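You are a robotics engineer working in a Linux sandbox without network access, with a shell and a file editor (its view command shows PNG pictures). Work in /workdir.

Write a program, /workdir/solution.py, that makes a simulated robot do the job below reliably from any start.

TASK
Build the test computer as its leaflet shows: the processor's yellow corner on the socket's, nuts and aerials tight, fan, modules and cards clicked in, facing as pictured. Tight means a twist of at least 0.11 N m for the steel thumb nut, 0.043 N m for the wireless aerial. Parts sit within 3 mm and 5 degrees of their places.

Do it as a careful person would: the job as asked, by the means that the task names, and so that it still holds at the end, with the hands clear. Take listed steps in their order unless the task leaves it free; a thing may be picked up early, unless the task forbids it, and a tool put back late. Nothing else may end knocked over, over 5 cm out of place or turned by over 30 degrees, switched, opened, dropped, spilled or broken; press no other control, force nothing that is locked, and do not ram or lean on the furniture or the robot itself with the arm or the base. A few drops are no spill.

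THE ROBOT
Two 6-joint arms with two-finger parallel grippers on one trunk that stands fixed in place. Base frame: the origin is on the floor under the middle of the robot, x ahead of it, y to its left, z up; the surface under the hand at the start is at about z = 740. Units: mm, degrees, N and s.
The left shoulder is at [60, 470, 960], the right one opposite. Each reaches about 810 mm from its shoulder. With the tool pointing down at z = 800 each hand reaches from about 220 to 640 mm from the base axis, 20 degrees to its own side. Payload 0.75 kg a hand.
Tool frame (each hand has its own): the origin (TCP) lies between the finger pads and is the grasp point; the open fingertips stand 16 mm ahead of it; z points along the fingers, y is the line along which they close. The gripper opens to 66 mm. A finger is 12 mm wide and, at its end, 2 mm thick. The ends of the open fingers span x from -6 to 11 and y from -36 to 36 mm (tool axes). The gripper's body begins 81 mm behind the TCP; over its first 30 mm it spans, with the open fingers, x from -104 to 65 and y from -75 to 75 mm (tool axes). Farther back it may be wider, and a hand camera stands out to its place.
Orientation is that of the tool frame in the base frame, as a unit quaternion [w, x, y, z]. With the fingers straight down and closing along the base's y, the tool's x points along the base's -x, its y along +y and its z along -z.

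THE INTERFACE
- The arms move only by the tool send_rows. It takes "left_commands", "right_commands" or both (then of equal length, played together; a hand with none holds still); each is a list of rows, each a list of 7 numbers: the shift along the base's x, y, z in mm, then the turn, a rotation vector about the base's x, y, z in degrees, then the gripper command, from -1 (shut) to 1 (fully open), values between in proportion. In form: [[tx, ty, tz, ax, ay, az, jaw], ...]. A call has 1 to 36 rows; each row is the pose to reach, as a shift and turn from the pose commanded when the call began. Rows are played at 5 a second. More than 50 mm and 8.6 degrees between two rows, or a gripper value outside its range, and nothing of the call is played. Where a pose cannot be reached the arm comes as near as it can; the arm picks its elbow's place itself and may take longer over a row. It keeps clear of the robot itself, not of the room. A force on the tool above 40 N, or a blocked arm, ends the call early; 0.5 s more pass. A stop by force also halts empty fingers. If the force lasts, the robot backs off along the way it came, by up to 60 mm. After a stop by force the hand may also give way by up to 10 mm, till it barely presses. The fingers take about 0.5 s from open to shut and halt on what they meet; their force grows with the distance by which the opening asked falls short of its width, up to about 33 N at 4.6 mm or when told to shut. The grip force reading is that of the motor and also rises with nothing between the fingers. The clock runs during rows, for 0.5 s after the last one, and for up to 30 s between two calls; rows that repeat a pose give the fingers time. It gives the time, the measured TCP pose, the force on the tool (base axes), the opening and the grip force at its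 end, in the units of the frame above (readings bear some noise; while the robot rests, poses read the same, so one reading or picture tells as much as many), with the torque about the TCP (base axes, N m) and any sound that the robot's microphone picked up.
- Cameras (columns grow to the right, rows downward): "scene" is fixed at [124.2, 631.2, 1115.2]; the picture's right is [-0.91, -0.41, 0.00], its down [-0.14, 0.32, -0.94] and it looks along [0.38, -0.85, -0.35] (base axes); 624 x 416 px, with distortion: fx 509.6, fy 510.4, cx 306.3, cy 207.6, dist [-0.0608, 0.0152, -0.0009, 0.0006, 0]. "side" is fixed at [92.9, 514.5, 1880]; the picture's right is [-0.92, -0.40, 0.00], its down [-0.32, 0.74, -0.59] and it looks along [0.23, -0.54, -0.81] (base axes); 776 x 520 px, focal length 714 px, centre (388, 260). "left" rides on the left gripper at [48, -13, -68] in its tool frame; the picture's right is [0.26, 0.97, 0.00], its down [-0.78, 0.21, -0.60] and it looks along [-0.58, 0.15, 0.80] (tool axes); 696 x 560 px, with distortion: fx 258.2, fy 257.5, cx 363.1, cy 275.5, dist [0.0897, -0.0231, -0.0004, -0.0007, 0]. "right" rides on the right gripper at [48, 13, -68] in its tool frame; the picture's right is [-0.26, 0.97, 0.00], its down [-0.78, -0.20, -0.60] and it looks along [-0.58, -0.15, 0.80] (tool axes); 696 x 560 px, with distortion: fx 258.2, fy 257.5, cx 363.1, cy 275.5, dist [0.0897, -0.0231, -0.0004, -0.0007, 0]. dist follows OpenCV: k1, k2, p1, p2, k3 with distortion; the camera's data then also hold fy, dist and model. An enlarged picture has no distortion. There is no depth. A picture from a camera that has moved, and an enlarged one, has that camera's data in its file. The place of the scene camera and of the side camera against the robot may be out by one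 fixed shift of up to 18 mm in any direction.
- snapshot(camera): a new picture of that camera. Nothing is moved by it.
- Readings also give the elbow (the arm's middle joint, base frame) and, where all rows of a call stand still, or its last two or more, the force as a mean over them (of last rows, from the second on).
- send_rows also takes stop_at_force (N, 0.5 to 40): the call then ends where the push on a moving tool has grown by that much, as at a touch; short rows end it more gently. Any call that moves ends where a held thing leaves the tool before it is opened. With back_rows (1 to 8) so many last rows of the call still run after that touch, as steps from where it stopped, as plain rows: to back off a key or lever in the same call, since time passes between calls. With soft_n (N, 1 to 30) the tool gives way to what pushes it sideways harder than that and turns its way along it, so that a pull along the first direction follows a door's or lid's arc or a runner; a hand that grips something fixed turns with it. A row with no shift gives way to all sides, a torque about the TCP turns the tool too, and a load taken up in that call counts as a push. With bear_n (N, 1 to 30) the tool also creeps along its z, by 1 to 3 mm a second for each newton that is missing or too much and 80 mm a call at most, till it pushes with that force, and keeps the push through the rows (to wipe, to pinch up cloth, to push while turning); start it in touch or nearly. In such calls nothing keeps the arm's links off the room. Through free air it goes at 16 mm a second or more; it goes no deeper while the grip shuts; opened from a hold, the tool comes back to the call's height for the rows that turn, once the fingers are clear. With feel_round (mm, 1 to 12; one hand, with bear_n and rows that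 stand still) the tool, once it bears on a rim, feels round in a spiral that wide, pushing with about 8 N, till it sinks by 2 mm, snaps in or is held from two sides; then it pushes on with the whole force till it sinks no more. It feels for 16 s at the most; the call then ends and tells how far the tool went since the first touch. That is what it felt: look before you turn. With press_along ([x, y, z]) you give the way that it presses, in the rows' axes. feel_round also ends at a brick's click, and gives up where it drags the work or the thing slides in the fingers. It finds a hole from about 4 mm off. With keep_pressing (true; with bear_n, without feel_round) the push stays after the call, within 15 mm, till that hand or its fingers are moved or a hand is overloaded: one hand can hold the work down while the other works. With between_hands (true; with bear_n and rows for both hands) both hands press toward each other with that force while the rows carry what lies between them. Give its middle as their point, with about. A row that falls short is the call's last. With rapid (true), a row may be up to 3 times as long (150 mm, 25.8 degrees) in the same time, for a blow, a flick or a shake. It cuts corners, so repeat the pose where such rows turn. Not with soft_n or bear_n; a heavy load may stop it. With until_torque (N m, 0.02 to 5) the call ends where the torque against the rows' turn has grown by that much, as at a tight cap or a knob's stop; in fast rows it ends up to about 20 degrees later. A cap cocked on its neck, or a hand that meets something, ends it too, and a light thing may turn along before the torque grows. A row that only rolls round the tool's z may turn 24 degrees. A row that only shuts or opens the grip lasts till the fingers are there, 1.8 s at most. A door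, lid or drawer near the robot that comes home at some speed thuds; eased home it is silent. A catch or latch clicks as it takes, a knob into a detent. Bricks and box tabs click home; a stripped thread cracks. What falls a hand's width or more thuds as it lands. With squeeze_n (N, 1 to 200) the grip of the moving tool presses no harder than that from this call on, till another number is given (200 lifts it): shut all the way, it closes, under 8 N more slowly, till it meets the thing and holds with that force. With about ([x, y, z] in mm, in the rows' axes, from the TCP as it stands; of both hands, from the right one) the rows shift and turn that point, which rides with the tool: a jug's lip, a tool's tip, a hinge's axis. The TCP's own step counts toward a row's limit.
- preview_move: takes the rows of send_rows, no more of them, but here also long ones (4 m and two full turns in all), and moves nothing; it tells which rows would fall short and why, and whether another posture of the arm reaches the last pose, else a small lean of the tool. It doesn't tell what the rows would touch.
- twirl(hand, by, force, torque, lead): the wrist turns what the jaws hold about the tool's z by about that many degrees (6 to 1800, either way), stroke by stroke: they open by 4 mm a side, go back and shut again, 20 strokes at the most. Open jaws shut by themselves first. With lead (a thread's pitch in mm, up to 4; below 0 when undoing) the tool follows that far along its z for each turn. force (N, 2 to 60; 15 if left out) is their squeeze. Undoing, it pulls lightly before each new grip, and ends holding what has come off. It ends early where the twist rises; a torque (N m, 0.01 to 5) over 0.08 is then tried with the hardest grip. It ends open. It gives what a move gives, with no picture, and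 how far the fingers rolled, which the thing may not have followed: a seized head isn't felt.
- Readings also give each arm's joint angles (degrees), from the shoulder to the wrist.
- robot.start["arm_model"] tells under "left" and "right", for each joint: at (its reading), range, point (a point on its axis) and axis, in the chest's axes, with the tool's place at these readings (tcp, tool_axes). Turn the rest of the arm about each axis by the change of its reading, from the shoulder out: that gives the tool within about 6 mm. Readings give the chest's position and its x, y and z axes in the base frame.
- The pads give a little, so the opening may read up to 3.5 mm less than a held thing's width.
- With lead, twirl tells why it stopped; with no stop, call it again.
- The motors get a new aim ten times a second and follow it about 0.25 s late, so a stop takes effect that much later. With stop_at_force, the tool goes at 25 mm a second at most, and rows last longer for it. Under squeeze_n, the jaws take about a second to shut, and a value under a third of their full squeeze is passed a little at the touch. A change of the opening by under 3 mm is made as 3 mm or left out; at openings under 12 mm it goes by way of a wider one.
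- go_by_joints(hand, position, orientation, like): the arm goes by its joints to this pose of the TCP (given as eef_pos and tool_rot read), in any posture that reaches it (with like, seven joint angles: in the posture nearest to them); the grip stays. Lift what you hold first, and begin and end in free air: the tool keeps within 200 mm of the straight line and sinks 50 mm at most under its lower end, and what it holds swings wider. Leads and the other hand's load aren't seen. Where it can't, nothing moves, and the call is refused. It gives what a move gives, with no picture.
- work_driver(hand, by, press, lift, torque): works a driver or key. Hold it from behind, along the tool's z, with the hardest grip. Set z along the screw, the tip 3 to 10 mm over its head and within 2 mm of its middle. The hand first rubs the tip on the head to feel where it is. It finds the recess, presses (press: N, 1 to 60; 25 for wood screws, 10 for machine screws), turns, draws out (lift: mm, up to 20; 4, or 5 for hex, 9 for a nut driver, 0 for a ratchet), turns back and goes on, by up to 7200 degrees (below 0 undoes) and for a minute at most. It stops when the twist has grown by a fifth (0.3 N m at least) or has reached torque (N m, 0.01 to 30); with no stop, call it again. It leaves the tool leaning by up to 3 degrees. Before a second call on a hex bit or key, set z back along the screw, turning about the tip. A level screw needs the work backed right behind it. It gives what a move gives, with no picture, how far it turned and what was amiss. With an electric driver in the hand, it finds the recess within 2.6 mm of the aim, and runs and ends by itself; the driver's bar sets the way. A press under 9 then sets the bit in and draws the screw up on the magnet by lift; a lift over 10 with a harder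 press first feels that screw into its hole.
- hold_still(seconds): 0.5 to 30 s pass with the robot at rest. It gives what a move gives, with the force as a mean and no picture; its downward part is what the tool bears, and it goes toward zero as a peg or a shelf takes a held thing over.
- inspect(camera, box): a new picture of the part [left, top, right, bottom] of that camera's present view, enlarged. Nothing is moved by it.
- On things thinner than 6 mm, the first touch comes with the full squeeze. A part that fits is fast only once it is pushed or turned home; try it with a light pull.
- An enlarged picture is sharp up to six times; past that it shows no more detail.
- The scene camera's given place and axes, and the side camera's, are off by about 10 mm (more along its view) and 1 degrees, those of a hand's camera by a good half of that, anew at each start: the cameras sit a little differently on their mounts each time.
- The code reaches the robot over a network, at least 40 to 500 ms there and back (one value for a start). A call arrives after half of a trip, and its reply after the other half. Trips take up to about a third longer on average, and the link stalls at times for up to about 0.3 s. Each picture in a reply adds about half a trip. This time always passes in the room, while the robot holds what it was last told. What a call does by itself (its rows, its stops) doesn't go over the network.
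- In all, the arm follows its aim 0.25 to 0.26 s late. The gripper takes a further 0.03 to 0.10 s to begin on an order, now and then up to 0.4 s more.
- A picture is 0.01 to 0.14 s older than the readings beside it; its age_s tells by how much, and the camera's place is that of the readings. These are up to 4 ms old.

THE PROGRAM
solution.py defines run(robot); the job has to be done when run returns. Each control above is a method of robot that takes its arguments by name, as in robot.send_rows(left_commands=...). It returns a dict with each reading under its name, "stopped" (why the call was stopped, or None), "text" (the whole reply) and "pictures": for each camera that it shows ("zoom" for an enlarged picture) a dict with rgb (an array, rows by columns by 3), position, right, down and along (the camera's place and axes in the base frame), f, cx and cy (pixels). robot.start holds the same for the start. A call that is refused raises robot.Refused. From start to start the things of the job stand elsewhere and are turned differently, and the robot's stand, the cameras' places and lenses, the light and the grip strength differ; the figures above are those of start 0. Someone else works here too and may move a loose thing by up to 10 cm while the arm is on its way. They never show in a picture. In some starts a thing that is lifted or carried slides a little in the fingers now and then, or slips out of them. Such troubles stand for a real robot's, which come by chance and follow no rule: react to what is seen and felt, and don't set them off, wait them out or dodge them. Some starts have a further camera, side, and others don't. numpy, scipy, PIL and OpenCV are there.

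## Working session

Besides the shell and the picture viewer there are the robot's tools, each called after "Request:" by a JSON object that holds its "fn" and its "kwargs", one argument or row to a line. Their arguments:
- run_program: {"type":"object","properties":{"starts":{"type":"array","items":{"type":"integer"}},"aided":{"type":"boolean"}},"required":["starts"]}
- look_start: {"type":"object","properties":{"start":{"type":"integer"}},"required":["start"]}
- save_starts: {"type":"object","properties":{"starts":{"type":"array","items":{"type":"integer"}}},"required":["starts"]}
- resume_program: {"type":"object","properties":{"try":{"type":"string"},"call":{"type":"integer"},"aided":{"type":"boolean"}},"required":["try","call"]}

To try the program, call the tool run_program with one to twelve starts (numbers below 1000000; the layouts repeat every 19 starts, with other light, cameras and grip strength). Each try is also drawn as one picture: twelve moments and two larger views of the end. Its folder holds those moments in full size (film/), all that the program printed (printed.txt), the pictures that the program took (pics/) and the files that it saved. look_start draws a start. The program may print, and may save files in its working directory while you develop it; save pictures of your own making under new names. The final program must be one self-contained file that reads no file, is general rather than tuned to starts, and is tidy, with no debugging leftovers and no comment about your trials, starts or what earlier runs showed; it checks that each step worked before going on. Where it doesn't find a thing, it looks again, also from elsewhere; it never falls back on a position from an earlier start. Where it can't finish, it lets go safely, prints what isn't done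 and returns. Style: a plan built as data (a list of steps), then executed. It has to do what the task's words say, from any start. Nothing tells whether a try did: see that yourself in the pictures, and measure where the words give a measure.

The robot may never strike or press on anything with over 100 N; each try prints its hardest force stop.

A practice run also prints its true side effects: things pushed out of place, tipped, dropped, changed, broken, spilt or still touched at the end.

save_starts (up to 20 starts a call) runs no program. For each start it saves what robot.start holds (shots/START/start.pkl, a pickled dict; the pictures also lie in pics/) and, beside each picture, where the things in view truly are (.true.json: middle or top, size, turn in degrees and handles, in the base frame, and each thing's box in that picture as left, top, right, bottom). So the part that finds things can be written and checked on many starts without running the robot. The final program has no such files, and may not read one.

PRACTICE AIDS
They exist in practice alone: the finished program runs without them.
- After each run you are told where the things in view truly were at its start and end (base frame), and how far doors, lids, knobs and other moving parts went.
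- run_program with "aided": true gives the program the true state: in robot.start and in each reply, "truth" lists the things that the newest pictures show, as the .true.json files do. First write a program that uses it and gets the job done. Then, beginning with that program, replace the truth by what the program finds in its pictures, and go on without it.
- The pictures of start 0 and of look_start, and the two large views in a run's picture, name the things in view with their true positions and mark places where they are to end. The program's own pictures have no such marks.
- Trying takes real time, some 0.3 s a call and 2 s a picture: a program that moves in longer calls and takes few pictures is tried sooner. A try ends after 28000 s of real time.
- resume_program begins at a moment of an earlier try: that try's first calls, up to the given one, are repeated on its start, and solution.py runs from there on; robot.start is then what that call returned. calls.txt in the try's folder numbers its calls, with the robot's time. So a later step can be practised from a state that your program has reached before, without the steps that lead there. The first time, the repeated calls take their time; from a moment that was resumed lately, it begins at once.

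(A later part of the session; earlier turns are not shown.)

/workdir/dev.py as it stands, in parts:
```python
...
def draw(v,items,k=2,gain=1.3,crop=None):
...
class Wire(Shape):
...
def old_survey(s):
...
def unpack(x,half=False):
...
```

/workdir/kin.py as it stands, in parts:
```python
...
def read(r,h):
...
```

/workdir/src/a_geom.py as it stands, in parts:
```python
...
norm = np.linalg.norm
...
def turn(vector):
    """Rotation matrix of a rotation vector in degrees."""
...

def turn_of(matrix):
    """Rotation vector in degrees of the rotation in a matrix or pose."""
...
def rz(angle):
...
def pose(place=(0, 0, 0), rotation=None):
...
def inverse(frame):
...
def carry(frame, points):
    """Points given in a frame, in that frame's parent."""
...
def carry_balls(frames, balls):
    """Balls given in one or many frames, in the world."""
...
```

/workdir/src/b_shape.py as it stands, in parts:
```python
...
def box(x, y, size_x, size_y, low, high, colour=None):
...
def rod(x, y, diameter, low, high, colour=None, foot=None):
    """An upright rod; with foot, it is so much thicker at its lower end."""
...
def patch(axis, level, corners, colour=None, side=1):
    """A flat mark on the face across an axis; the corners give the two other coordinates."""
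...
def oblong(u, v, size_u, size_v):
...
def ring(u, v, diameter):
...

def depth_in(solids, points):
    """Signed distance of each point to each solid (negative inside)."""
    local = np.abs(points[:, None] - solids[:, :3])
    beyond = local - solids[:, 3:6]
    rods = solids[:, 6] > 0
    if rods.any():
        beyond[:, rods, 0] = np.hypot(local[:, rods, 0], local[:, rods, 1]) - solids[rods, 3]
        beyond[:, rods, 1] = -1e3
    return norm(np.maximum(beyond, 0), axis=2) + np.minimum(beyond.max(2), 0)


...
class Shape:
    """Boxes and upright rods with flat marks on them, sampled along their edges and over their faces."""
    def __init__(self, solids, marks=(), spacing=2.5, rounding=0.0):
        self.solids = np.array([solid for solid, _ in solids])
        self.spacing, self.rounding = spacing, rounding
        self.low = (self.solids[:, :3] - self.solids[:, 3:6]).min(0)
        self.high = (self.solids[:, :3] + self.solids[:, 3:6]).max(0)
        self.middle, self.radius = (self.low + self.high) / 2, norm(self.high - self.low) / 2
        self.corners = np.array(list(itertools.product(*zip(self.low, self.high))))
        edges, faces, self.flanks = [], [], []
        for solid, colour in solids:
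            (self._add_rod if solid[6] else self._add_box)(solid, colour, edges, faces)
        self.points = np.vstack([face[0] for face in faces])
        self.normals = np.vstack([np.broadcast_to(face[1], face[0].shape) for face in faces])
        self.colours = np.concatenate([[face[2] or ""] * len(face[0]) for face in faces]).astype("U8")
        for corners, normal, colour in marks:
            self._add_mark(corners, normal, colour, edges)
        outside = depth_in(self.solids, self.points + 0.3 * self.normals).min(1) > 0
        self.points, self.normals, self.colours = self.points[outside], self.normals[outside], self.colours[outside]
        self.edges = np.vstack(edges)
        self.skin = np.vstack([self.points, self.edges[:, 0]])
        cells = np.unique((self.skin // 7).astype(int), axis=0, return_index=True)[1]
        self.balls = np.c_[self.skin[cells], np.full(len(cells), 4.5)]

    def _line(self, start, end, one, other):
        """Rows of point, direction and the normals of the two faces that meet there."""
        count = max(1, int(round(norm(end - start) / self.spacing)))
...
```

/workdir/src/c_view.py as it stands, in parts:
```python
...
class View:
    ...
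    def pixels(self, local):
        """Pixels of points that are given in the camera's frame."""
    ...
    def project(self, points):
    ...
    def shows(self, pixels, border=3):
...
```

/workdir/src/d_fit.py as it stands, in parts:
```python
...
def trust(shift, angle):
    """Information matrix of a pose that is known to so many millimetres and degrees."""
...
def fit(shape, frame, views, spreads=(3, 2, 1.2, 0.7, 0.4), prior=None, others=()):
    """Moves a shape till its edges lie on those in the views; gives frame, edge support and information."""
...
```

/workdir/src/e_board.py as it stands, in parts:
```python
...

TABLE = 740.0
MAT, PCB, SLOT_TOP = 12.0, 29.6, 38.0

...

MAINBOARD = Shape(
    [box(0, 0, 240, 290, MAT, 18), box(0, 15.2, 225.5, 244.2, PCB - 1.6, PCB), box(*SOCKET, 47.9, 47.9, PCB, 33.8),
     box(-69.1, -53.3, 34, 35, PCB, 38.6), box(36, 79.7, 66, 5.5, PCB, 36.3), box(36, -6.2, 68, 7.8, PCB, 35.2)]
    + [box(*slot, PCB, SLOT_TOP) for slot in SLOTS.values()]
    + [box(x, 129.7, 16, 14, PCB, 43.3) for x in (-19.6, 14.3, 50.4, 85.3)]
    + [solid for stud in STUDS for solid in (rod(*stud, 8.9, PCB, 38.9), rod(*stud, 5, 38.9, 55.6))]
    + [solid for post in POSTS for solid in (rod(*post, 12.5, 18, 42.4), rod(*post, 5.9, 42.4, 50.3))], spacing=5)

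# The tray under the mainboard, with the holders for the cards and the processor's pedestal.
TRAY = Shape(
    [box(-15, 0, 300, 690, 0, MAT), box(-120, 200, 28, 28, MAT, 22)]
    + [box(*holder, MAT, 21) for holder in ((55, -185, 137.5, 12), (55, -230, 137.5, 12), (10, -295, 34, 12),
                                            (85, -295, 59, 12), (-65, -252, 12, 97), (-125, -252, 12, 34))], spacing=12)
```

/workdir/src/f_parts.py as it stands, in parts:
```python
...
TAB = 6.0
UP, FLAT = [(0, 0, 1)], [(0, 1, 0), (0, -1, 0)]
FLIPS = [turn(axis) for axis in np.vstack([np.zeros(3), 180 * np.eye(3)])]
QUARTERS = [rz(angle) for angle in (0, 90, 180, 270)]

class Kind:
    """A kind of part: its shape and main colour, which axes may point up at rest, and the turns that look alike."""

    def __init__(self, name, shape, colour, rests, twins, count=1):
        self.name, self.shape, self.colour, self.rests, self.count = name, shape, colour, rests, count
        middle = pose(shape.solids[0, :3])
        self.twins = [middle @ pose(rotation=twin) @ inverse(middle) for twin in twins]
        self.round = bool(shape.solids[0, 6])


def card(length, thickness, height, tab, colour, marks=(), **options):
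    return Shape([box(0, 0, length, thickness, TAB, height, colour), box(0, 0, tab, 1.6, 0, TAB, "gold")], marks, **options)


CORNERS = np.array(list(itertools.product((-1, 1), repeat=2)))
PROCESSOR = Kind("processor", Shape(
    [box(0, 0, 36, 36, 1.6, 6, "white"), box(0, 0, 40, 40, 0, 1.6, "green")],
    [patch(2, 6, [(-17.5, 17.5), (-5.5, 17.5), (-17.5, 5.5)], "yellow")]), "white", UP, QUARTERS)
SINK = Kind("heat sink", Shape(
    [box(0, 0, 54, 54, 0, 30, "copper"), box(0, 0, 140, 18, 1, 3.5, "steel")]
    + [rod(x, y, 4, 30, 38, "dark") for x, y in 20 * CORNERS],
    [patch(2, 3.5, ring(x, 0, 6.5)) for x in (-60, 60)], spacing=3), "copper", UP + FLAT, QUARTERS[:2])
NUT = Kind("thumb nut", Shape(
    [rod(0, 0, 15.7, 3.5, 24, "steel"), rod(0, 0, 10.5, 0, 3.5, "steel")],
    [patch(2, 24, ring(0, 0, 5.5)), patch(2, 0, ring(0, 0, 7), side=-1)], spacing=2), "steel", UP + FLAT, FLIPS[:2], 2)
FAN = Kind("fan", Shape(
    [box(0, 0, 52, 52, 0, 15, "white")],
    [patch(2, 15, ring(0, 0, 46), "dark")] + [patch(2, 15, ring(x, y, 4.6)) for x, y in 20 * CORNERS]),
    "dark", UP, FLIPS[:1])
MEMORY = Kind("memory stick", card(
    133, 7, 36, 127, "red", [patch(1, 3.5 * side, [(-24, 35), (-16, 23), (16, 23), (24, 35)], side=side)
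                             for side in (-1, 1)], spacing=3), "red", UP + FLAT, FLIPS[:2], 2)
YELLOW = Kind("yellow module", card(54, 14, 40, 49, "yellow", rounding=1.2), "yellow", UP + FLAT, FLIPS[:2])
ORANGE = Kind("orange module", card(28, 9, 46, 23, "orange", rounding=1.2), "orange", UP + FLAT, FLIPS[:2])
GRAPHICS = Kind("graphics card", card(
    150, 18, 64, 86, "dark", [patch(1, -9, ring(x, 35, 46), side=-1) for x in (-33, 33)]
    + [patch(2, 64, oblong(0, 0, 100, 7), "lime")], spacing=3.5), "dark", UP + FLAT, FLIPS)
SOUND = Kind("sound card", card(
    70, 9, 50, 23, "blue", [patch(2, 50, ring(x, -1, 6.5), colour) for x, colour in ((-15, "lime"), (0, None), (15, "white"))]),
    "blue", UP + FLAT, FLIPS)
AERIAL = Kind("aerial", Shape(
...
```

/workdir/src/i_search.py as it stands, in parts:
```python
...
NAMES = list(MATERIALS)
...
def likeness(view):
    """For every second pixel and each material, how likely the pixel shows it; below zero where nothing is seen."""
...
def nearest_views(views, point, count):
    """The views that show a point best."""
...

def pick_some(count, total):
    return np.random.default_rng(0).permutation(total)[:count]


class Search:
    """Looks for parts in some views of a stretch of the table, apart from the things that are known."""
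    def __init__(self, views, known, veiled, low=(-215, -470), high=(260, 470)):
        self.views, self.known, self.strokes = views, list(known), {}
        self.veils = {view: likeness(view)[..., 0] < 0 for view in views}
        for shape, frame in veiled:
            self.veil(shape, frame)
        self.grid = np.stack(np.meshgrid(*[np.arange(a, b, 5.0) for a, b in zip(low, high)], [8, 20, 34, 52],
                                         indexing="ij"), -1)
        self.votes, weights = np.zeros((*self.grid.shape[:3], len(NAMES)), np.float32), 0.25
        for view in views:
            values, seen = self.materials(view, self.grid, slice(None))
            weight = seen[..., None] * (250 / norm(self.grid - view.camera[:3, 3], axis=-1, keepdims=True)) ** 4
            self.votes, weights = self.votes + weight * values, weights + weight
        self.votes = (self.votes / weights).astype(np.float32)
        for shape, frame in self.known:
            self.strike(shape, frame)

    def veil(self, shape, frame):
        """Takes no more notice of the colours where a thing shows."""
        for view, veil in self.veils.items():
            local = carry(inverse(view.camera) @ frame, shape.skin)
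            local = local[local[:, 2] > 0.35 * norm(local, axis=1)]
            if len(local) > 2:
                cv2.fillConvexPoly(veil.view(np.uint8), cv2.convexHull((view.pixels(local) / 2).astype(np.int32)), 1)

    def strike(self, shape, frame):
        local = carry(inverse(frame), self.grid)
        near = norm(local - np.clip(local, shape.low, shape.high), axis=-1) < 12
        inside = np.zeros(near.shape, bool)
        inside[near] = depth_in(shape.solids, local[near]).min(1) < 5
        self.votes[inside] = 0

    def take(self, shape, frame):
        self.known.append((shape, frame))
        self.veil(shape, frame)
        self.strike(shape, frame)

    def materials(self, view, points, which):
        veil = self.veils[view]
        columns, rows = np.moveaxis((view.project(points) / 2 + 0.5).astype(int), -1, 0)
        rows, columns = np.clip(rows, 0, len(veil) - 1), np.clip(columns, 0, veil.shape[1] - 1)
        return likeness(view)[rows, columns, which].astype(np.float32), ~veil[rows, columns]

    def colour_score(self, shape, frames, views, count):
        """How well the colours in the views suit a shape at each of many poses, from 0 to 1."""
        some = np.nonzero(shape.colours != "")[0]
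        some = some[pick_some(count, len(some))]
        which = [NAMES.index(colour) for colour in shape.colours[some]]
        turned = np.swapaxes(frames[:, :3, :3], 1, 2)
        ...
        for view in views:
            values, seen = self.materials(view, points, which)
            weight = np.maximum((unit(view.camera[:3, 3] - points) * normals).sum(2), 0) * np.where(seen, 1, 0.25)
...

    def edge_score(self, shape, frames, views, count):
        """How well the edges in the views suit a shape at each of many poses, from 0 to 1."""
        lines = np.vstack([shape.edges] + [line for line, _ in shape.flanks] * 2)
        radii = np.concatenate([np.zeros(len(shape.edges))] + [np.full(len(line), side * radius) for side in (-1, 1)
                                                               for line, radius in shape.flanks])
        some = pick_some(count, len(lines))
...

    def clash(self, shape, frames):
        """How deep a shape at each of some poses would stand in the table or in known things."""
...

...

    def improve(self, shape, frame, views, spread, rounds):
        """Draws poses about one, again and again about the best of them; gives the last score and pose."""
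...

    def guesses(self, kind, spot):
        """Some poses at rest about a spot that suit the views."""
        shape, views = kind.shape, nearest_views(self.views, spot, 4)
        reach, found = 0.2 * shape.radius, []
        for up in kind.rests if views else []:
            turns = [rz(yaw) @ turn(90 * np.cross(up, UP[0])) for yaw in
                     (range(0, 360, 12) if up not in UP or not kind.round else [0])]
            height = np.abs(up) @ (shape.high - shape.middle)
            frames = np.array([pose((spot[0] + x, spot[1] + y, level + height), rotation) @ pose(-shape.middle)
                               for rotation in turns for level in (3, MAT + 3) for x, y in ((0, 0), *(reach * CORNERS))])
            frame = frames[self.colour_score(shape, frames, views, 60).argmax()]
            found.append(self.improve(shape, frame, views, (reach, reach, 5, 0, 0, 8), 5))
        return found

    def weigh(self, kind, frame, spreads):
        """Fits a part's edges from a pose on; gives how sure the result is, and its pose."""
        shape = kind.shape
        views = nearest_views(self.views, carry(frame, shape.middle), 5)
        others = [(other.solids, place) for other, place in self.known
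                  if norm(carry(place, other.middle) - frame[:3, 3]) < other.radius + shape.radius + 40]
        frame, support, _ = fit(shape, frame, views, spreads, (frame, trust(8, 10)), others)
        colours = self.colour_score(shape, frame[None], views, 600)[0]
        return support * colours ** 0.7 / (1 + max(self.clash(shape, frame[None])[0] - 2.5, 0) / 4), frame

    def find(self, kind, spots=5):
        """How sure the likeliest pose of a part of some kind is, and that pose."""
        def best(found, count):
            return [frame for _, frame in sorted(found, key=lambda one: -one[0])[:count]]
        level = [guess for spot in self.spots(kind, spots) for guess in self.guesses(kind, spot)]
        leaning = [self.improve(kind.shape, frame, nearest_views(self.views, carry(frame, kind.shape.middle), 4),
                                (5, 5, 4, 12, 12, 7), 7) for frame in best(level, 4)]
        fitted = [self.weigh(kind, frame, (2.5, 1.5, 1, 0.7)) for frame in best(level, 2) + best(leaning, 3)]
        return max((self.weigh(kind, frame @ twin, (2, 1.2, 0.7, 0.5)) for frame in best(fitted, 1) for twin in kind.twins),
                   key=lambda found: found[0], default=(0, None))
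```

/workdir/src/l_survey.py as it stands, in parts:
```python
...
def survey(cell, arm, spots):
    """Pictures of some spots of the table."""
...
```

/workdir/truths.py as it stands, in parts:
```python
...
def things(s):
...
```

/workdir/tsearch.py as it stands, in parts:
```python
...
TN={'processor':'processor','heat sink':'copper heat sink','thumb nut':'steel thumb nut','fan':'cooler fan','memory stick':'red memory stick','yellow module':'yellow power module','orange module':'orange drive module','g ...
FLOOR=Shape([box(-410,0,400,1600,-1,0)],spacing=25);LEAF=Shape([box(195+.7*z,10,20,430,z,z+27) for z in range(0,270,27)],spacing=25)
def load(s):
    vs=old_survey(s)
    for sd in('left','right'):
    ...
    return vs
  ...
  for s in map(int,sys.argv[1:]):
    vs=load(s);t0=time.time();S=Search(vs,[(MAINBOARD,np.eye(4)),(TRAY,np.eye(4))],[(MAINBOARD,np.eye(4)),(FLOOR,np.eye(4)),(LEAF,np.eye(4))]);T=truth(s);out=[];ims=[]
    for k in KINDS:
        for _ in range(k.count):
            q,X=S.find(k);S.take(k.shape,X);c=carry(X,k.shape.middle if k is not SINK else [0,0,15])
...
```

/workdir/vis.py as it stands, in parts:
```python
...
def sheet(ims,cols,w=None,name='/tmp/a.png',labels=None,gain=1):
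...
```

View /tmp/a.png

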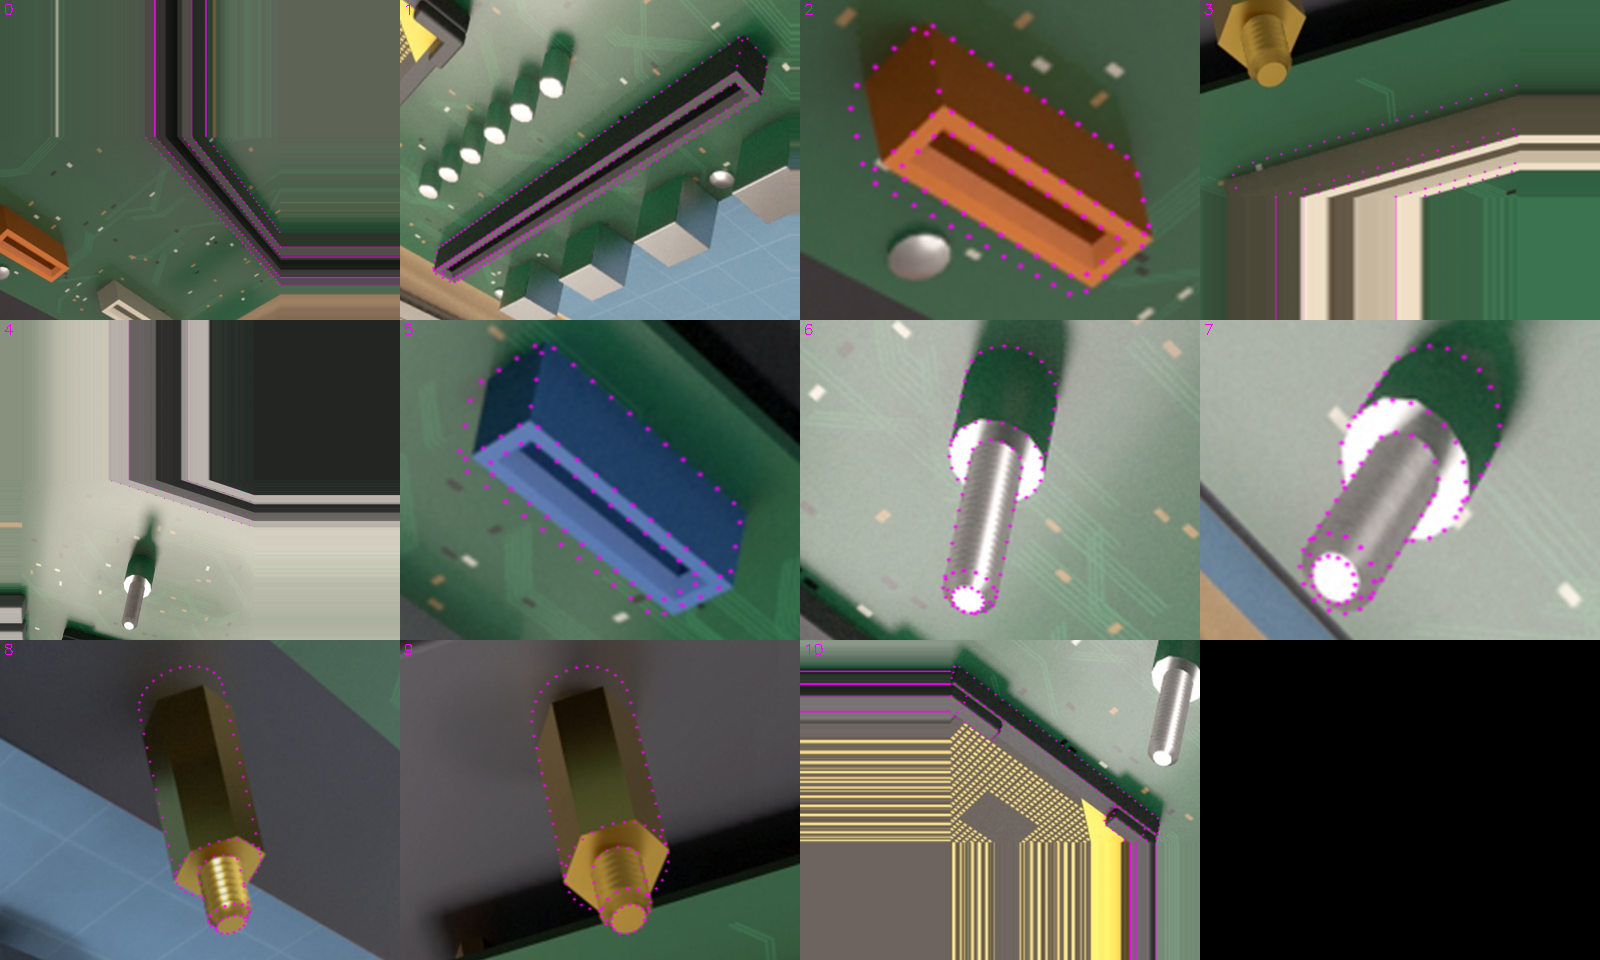

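```bash
cd /workdir && ./py - <<'E'
s=open('src/e_board.py').read()
a=s.index('SLOTS = ');b=s.index('MAINBOARD =')
s=s[:a]+'''SLOTS = {"right memory": (36, -31, 132.8, 8.2), "left memory": (36, 104.95, 132.8, 8.2),
         "orange": (-4.1, -83.95, 28.7, 10.2), "yellow": (66.7, -83.95, 54.8, 10.2),
         "graphics": (-57.9, 49.2, 8.2, 92), "sound": (-98.9, 75, 10.2, 28.5)}
SOCKET = (36, 37)
STUDS = [(-24, 37), (96, 37)]
POSTS = [(-84.7, -127), (84.7, -127)]
STUD_TOP, POST_SEAT, POST_TOP = 55.4, 42.4, 50.2

'''+s[b:]
s=s.replace('29.6, 38.0','29.6, 37.6').replace('PCB, 33.8','PCB, 33.6').replace('38.9, 55.6','38.9, STUD_TOP').replace('18, 42.4), rod(*post, 5.9, 42.4, 50.3)','18, POST_SEAT), rod(*post, 5.9, POST_SEAT, POST_TOP)')
a=s.index('# The tray under')
s=s[:a]+'''# The tray under the mainboard, with the holders for the cards and the processor's pedestal.
HOLDERS = [(55, -185, 137.5, 12), (55, -230, 137.5, 12), (10, -295, 34, 12), (85, -295, 59, 12), (-65, -252, 12, 97),
           (-125, -252, 12, 34)]
TRAY = Shape([box(-15, 0, 300, 690, 0, MAT), box(-120, 200, 28, 28, MAT, 22)]
             + [box(*holder, MAT, 21) for holder in HOLDERS], spacing=12)
'''
open('src/e_board.py','w').write(s)
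s=open('src/f_parts.py').read()
a=s.index('class Kind')
s=s[:a]+'''class Kind:
    """A kind of part: its shape and main colour, which axes may point up at rest, and the turns that look alike."""

    def __init__(self, name, shape, colour, rests, twins, holders=()):
        self.name, self.shape, self.colour, self.rests = name, shape, colour, rests
        self.round = bool(shape.solids[0, 6])
        middle = pose(shape.middle if self.round and shape.high[2] > 50 else shape.solids[0, :3])
        self.twins = [middle @ pose(rotation=twin) @ inverse(middle) for twin in twins]
        self.holders = [pose((x, y, 21 - TAB), rz(0 if length > width else -90)) for x, y, length, width in holders]


def card(length, thickness, height, tab, colour, marks=(), **options):
    solids = [box(0, 0, length, thickness, TAB, height, colour), box(0, 0, tab, 1.6, 0, TAB, "gold")]
    return Shape(solids, marks, **options)


CORNERS = np.array(list(itertools.product((-1, 1), repeat=2)))
PROCESSOR = Kind("processor", Shape(
    [box(0, 0, 36, 36, 2, 6, "white"), box(0, 0, 40, 40, 0, 2, "green")],
    [patch(2, 6, [(-17.3, 17.3), (-5.3, 17.3), (-17.3, 5.3)], "yellow")]), "white", UP, QUARTERS)
SINK = Kind("heat sink", Shape(
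    [box(0, 0, 54, 54, 0, 23.2, "copper"), box(0, 0, 139.6, 17.2, 0.9, 3.2, "steel")]
    + [rod(x, y, 3.8, 23.2, 29.6, "dark") for x, y in 20 * CORNERS],
    [patch(2, 3.2, ring(x, 0, 6.55)) for x in (-60, 60)], spacing=3), "copper", UP + FLAT, QUARTERS[:2])
NUT = Kind("thumb nut", Shape(
    [rod(0, 0, 15.5, 3.85, 23.7, "steel"), rod(0, 0, 10.7, 0, 3.85, "steel")],
    [patch(2, 23.7, ring(0, 0, 5.7)), patch(2, 0, ring(0, 0, 6.9), side=-1)], spacing=1.5), "steel", UP + FLAT, FLIPS[:2])
FAN = Kind("fan", Shape(
    [box(0, 0, 52, 52, 0, 15, "white")],
    [patch(2, 15, ring(0, 0, 46.8), "dark")] + [patch(2, 15, ring(x, y, 4.7)) for x, y in 20 * CORNERS]),
    "dark", UP, FLIPS[:1])
MEMORY = Kind("memory stick", card(
    133, 7, 36, 126, "red", [patch(1, 3.5 * side, [(-26.4, 35.4), (-18.5, 24), (18.5, 24), (26.4, 35.4)], side=side)
                             for side in (-1, 1)], spacing=3, rounding=0.6), "red", UP + FLAT, FLIPS[:2], HOLDERS[:2])
YELLOW = Kind("yellow module", card(54, 14, 40, 49.5, "yellow", spacing=2, rounding=1.2),
              "yellow", UP + FLAT, FLIPS[:2], HOLDERS[3:4])
ORANGE = Kind("orange module", card(28, 9, 46, 22.6, "orange", spacing=2, rounding=1.3),
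              "orange", UP + FLAT, FLIPS[:2], HOLDERS[2:3])
GRAPHICS = Kind("graphics card", card(
    150, 18, 64, 85, "dark", [patch(1, -9, ring(x, 35, 48.2), side=-1) for x in (-33, 33)]
    + [patch(2, 64, oblong(0, 0, 105, 6.4), "lime")], spacing=3.5, rounding=0.4), "dark", UP + FLAT, FLIPS, HOLDERS[4:5])
SOUND = Kind("sound card", card(
    70, 9, 50, 22.6, "blue", [patch(2, 50, ring(x, -1, 6.1), colour) for x, colour in ((-15, "lime"), (0, None), (15, "white"))],
    rounding=0.5), "blue", UP + FLAT, FLIPS, HOLDERS[5:])
AERIAL = Kind("aerial", Shape(
    [rod(0, 0, 9.4, 40, 98, "dark", 11.4), rod(0, 0, 14, 0, 24, "dark"), rod(0, 0, 14, 24, 27), rod(0, 0, 14, 27, 34.4, "dark"),
     rod(0, 0, 11.4, 34.4, 40, "dark", 14), rod(0, 0, 6, 98, 102, "dark", 9.4)], spacing=2.5), "dark", UP + FLAT, FLIPS[:2])
KINDS = [YELLOW, MEMORY, MEMORY, SOUND, SINK, ORANGE, GRAPHICS, FAN, PROCESSOR, AERIAL, AERIAL, NUT, NUT]
'''
open('src/f_parts.py','w').write(s)
s=open('src/i_search.py').read()
a=s.index("        self.votes, weights = np.zeros");b=s.index("    def veil(")
s=s[:a]+'''        self.cells = {view: self.cells_of(view, self.grid) for view in views}
        self.nearness = {view: (250 / norm(self.grid - view.camera[:3, 3], axis=-1).astype(np.float32)) ** 4 for view in views}

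'''+s[b:]
a=s.index("    def strike(");b=s.index("    def colour_score(")
s=s[:a]+'''    def take(self, shape, frame):
        self.known.append((shape, frame))
        self.veil(shape, frame)

    def cells_of(self, view, points):
        height, width = self.veils[view].shape
        columns, rows = np.moveaxis((view.project(points) / 2 + 0.5).astype(np.int32), -1, 0)
        return np.clip(rows, 0, height - 1) * width + np.clip(columns, 0, width - 1)

    def materials(self, view, cells, which):
        """How likely some cells of a view show some materials, and which of the cells count."""
        return likeness(view).reshape(-1, len(NAMES))[cells, which].astype(np.float32), ~self.veils[view].ravel()[cells]

'''+s[b:]
s=s.replace("self.materials(view, points, which)","self.materials(view, self.cells_of(view, points), which)")
s=s.replace("np.full(len(line), side * radius) for side in (-1, 1)\n                                                               for line, radius in shape.flanks])","side * radii for side in (-1, 1) for _, radii in shape.flanks])")
a=s.index("    def clash(");b=s.index("    def improve(")
s=s[:a]+'''    def rest_score(self, shape, frames):
        """Near 1 for poses in which a shape neither floats nor stands in the table or in known things."""
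        points = carry_balls(frames, shape.feet)[..., :3]
        gap = points[..., 2].copy()
        for other, frame in self.known:
            local = carry(inverse(frame), points)
            near = ((local > other.low - 10) & (local < other.high + 10)).all(-1)
            gap[near] = np.minimum(gap[near], depth_in(other.solids, local[near]).min(1))
        return 1 / (1 + np.maximum(np.abs(gap.min(1)) - 2, 0) / 12)

    def score(self, shape, frames, views, count=70):
        return (self.colour_score(shape, frames, views, count) * (0.1 + self.edge_score(shape, frames, views, count))
                * self.rest_score(shape, frames))

    def spots(self, kind, count):
        """The places where a kind's colour shows most."""
        votes, weights = 0, 0.3
        for view in self.views:
            values, seen = self.materials(view, self.cells[view], NAMES.index(kind.colour))
            votes, weights = votes + seen * self.nearness[view] * values, weights + seen * self.nearness[view]
        votes = cv2.GaussianBlur((votes / weights).astype(np.float32), (0, 0), 0.7 if kind.round else 1.3)
        spots, least = [], 0.3 * votes.max()
        while len(spots) < count and votes.max() > least:
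            spots.append(self.grid[np.unravel_index(votes.argmax(), votes.shape)])
            votes[norm(self.grid[..., :2] - spots[-1][:2], axis=-1) < 18 + 0.15 * kind.shape.radius] = 0
        return spots

'''+s[b:]
a=s.index("    def guesses(")
s=s[:a]+'''    def guesses(self, kind, spot):
        """For each way that a part may rest, the pose about a spot that suits the colours best, with its score."""
        shape, views = kind.shape, nearest_views(self.views, spot, 4)
        for up in kind.rests if views else []:
            on_end = up in UP and kind.round
            turns = [rz(yaw) @ turn(90 * np.cross(up, UP[0])) for yaw in ([0] if on_end else range(0, 360, 12))]
            height, reach = np.abs(up) @ (shape.high - shape.middle), 2 if on_end else 0.2 * shape.radius
            frames = np.array([pose((spot[0] + x, spot[1] + y, level + height), rotation) @ pose(-shape.middle)
                               for rotation in turns for level in (1, MAT + 1) for x, y in ((0, 0), *(reach * CORNERS))])
            scores = self.colour_score(shape, frames, views, 60)
            yield scores.max(), (frames[scores.argmax()], views, (reach, reach, 5, 0, 0, 8))

    def weigh(self, kind, frame, spreads):
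        """Fits a part's edges from a pose on; gives how sure the result is, and its pose."""
        shape = kind.shape
        views = nearest_views(self.views, carry(frame, shape.middle), 5)
        others = [(other.solids, place) for other, place in self.known
                  if norm(carry(place, other.middle) - frame[:3, 3]) < other.radius + shape.radius + 40]
        frame, support, _ = fit(shape, frame, views, spreads, (frame, trust(4, 6)), others)
        colours = self.colour_score(shape, frame[None], views, 600)[0]
        return support * colours ** 0.7 * self.rest_score(shape, frame[None])[0] ** 2, frame

    def find(self, kind, hints=()):
        """How sure the likeliest pose of a part of some kind is, and that pose."""
        def best(found, count):
            return [one for _, one in sorted(found, key=lambda one: -one[0])[:count]]
        shape = kind.shape
        guesses = [guess for spot in self.spots(kind, 8) for guess in self.guesses(kind, spot)]
        level = [self.improve(shape, *guess, 5) for guess in best(guesses, 9)]
        leaning = [self.improve(shape, frame, nearest_views(self.views, carry(frame, shape.middle), 4),
                                (5, 5, 4, 14, 14, 7), 7) for frame in best(level, 4)]
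        fitted = [self.weigh(kind, frame, (2.5, 1.5, 1, 0.7)) for frame in best(level, 2) + best(leaning, 3)]
        fitted += [self.weigh(kind, frame, (1, 0.7)) for frame in [*kind.holders, *hints]]
        return max((self.weigh(kind, frame @ twin, (1.5, 1, 0.7, 0.5)) for frame in best(fitted, 1) for twin in kind.twins),
                   key=lambda found: found[0], default=(0, None))
'''
open('src/i_search.py','w').write(s)
s=open('src/b_shape.py').read()
s=s.replace("        self.balls = np.c_[self.skin[cells], np.full(len(cells), 4.5)]\n","""        self.balls = np.c_[self.skin[cells], np.full(len(cells), 4.5)]
        body = self.edges[depth_in(self.solids[[colour != "gold" for _, colour in solids]], self.edges[:, 0]).min(1) < 1, 0]
        self.feet = np.insert(body[pick_some(60, len(body))], 3, 0, axis=1)
""")
s=s.replace("def depth_in(","def pick_some(count, total):\n    return np.random.default_rng(0).permutation(total)[:count]\n\n\ndef depth_in(")
open('src/b_shape.py','w').write(s)
s=open('src/i_search.py').read()
s=s.replace("def pick_some(count, total):\n    return np.random.default_rng(0).permutation(total)[:count]\n\n\n","");open('src/i_search.py','w').write(s)
s=open('tsearch.py').read()
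s=s.replace("for _ in range(k.count):","if 1:").replace("vs=old_survey(s)","vs=old_survey(s) if s<20 else [unpack(x) for x in pickle.load(open(sorted(glob.glob(f'runs/*_start{s}/survey.pkl'))[-1],'rb'))['views']]");open('tsearch.py','w').write(s)
E
(./py tsearch.py 4 5 7 10 23 24 & ./py tsearch.py 11 13 15 19 26 34; wait)
```

```text
11 25s yell 0.60 | memo 0.51 | memo 0.47 | soun 0.50 | heat 0.45 | oran 0.45 | grap 0.40 | fan 0.61 | proc 0.41 | aeri 0.41 | aeri 0.39 | thum 0.44 | thum 0.40
13 23s yell 0.39 | memo 0.49 | memo 0.48 | soun 0.45 | heat 0.46 | oran 0.46 | grap 0.39 | fan 0.61 | proc 0.45 | aeri 0.42 | aeri 0.34 BAD d=13 tilt 0/0 | thum 0.41 | thum 0.39
15 26s yell 0.56 | memo 0.50 | memo 0.49 | soun 0.56 | heat 0.33 | oran 0.49 | grap 0.46 | fan 0.42 | proc 0.39 | aeri 0.38 | aeri 0.32 BAD d=14 tilt 0/0 | thum 0.39 | thum 0.33
19 24s yell 0.69 BAD d=3 tilt 74/70 | memo 0.57 | memo 0.55 | soun 0.63 | heat 0.37 | oran 0.37 | grap 0.56 | fan 0.65 | proc 0.36 | aeri 0.53 | aeri 0.47 | thum 0.40 | thum 0.36 BAD d=1 tilt 77/90
26 25s yell 0.50 | memo 0.54 | memo 0.45 | soun 0.52 | heat 0.28 | oran 0.43 | grap 0.41 | fan 0.56 | proc 0.38 | aeri 0.42 | aeri 0.39 | thum 0.36 | thum 0.19 BAD d=5 tilt 3/45
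34 25s yell 0.55 BAD d=5 tilt 81/99 | memo 0.47 | memo 0.46 | soun 0.49 | heat 0.39 | oran 0.54 | grap 0.53 | fan 0.46 | proc 0.38 | aeri 0.39 | aeri 0.37 | thum 0.35 | thum 0.35
4 26s yell 0.55 | memo 0.46 | memo 0.22 BAD d=4 tilt 91/108 | soun 0.56 | heat 0.44 | oran 0.43 | grap 0.49 | fan 0.62 | proc 0.42 | aeri 0.42 | aeri 0.41 | thum 0.39 | thum 0.26 BAD d=427 tilt 89/90
5 26s yell 0.62 | memo 0.44 BAD d=5 tilt 103/103 | memo 0.35 | soun 0.50 | heat 0.48 | oran 0.53 | grap 0.57 | fan 0.68 | proc 0.39 BAD d=4 tilt 0/0 | aeri 0.45 | aeri 0.44 | thum 0.46 | thum 0.41
7 24s yell 0.53 | memo 0.45 | memo 0.41 | soun 0.54 | heat 0.39 | oran 0.54 BAD d=4 tilt 8/0 | grap 0.34 | fan 0.62 | proc 0.40 | aeri 0.32 BAD d=10 tilt 0/0 | aeri 0.32 BAD d=10 tilt 2/0 | thum 0.38 | thum 0.34
10 23s yell 0.54 | memo 0.49 | memo 0.46 | soun 0.55 | heat 0.44 | oran 0.42 | grap 0.46 | fan 0.66 | proc 0.40 | aeri 0.45 | aeri 0.27 BAD d=9 tilt 0/0 | thum 0.40 | thum 0.40
23 26s yell 0.59 | memo 0.42 | memo 0.22 BAD d=9 tilt 78/108 | soun 0.45 | heat 0.48 | oran 0.46 | grap 0.47 | fan 0.65 | proc 0.41 | aeri 0.43 | aeri 0.37 BAD d=12 tilt 0/0 | thum 0.43 | thum 0.24 BAD d=65 tilt 91/90
24 25s yell 0.62 | memo 0.43 | memo 0.41 BAD d=10 tilt 103/103 | soun 0.58 | heat 0.50 | oran 0.51 | grap 0.61 | fan 0.64 | proc 0.40 | aeri 0.44 | aeri 0.35 BAD d=12 tilt 0/0 | thum 0.40 | thum 0.40
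```

```bash
cd /workdir && ./py - <<'E'
s=open('src/e_board.py').read()
s=s.replace("box(-15, 0, 300, 690, 0, MAT)","box(-15, 0, 300, 690, -MAT, MAT)")
s=s.replace("TABLE = 740.0","TABLE, FRONT = 740.0, -206.0")
s+='''FLOOR = Shape([box(FRONT - 200, 0, 400, 1600, -1, 0)], spacing=25)
'''
open('src/e_board.py','w').write(s)
s=open('src/i_search.py').read()
s=s.replace("""        self.veils = {view: likeness(view)[..., 0] < 0 for view in views}
        for shape, frame in veiled:
            self.veil(shape, frame)
""","""        self.veils = {view: (likeness(view)[..., 0] >= 0).astype(np.float32) for view in views}
        for shape, frame, share in veiled:
            self.veil(shape, frame, share)
""")
s=s.replace('''    def veil(self, shape, frame):
        """Takes no more notice of the colours where a thing shows."""''','''    def veil(self, shape, frame, share=0.0):
        """Lets the colours count only by a share where a thing shows."""''')
s=s.replace("""                cv2.fillConvexPoly(veil.view(np.uint8), cv2.convexHull((view.pixels(local) / 2).astype(np.int32)), 1)""","""                hull = cv2.convexHull((view.pixels(local) / 2).astype(np.int32))
                np.minimum(veil, cv2.fillConvexPoly(np.ones_like(veil), hull, share), out=veil)""")
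s=s.replace("""        return likeness(view).reshape(-1, len(NAMES))[cells, which].astype(np.float32), ~self.veils[view].ravel()[cells]""","""        share = self.veils[view].ravel()[cells]
        return likeness(view).reshape(-1, len(NAMES))[cells, which] * share, share > 0""")
open('src/i_search.py','w').write(s)
s=open('tsearch.py').read()
s=s.replace("[(MAINBOARD,np.eye(4)),(FLOOR,np.eye(4)),(LEAF,np.eye(4))]","[(MAINBOARD,np.eye(4),.4),(FLOOR,np.eye(4),.6),(LEAF,np.eye(4),.4)]").replace("FLOOR=Shape([box(-410,0,400,1600,-1,0)],spacing=25);","");open('tsearch.py','w').write(s)
E
(./py tsearch.py 4 5 7 10 23 24 & ./py tsearch.py 11 13 15 19 26 34; wait) | sed 's/ | /\n/g' | grep -E 'BAD|^[0-9]| 0\.[012]' | tr '\n' ' '
```

```text
11 22s yell 0.58 13 23s yell 0.39 15 25s yell 0.56 19 26s yell 0.69 BAD d=3 tilt 74/70 thum 0.36 BAD d=2 tilt 76/90 26 23s yell 0.50 heat 0.28 thum 0.19 BAD d=5 tilt 3/45 34 23s yell 0.55 BAD d=5 tilt 81/99 thum 0.36 BAD d=4 tilt 97/90 4 23s yell 0.55 memo 0.21 BAD d=5 tilt 91/108 5 25s yell 0.62 memo 0.40 BAD d=10 tilt 104/103 proc 0.39 BAD d=4 tilt 0/0 7 25s yell 0.53 oran 0.53 BAD d=4 tilt 8/0 10 23s yell 0.52 23 24s yell 0.59 memo 0.22 BAD d=6 tilt 99/108 thum 0.40 BAD d=7 tilt 21/90 24 23s yell 0.62 memo 0.40 BAD d=5 tilt 104/103 
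```

```bash
cd /workdir
cat > t.py <<'E'
from tsearch import *
def leaf(p): return Wire([box(0,0,p['t'],p['w'],0,p['h'],'white')],spacing=10)
ims=[]
for s,(x,y,yaw) in {4:(270,28,-1),5:(306,0,3),19:(311,4,-9),13:(299,6,0)}.items():
    vs=old_survey(s);sh=leaf(dict(t=1,w=420,h=297));X=pose((x,y,0),rz(yaw))@pose((-96,0,0),ry(27))
    X2,sup,_=fit(sh,X,vs,(8,5,3,2,1));print(s,sup,(inverse(pose((x,y,0),rz(yaw)))@X2)[:3,3],turn_of(inverse(pose((x,y,0),rz(yaw)))@X2))
    ims+=[draw(v,[(sh,X2)],k=1) for v in sorted(vs,key=lambda v:-v.shows(v.project(carry(X2,sh.edges[:,0]))).sum())[:2]]
sheet(ims,4,w=460)
E
./py t.py
```

```text
4 0.7107441006671483 [-96.51  -0.56   5.16] [-0.08 29.95  0.1 ]
5 0.7189328572590098 [-96.58  -0.64   5.14] [ 0.04 30.01  0.01]
19 0.7266399159495718 [-96.17  -0.13   5.27] [ 0.07 30.03  0.11]
13 0.30995510007861027 [-101.97    4.62    5.92] [ 0.12 31.06 -1.25]
```

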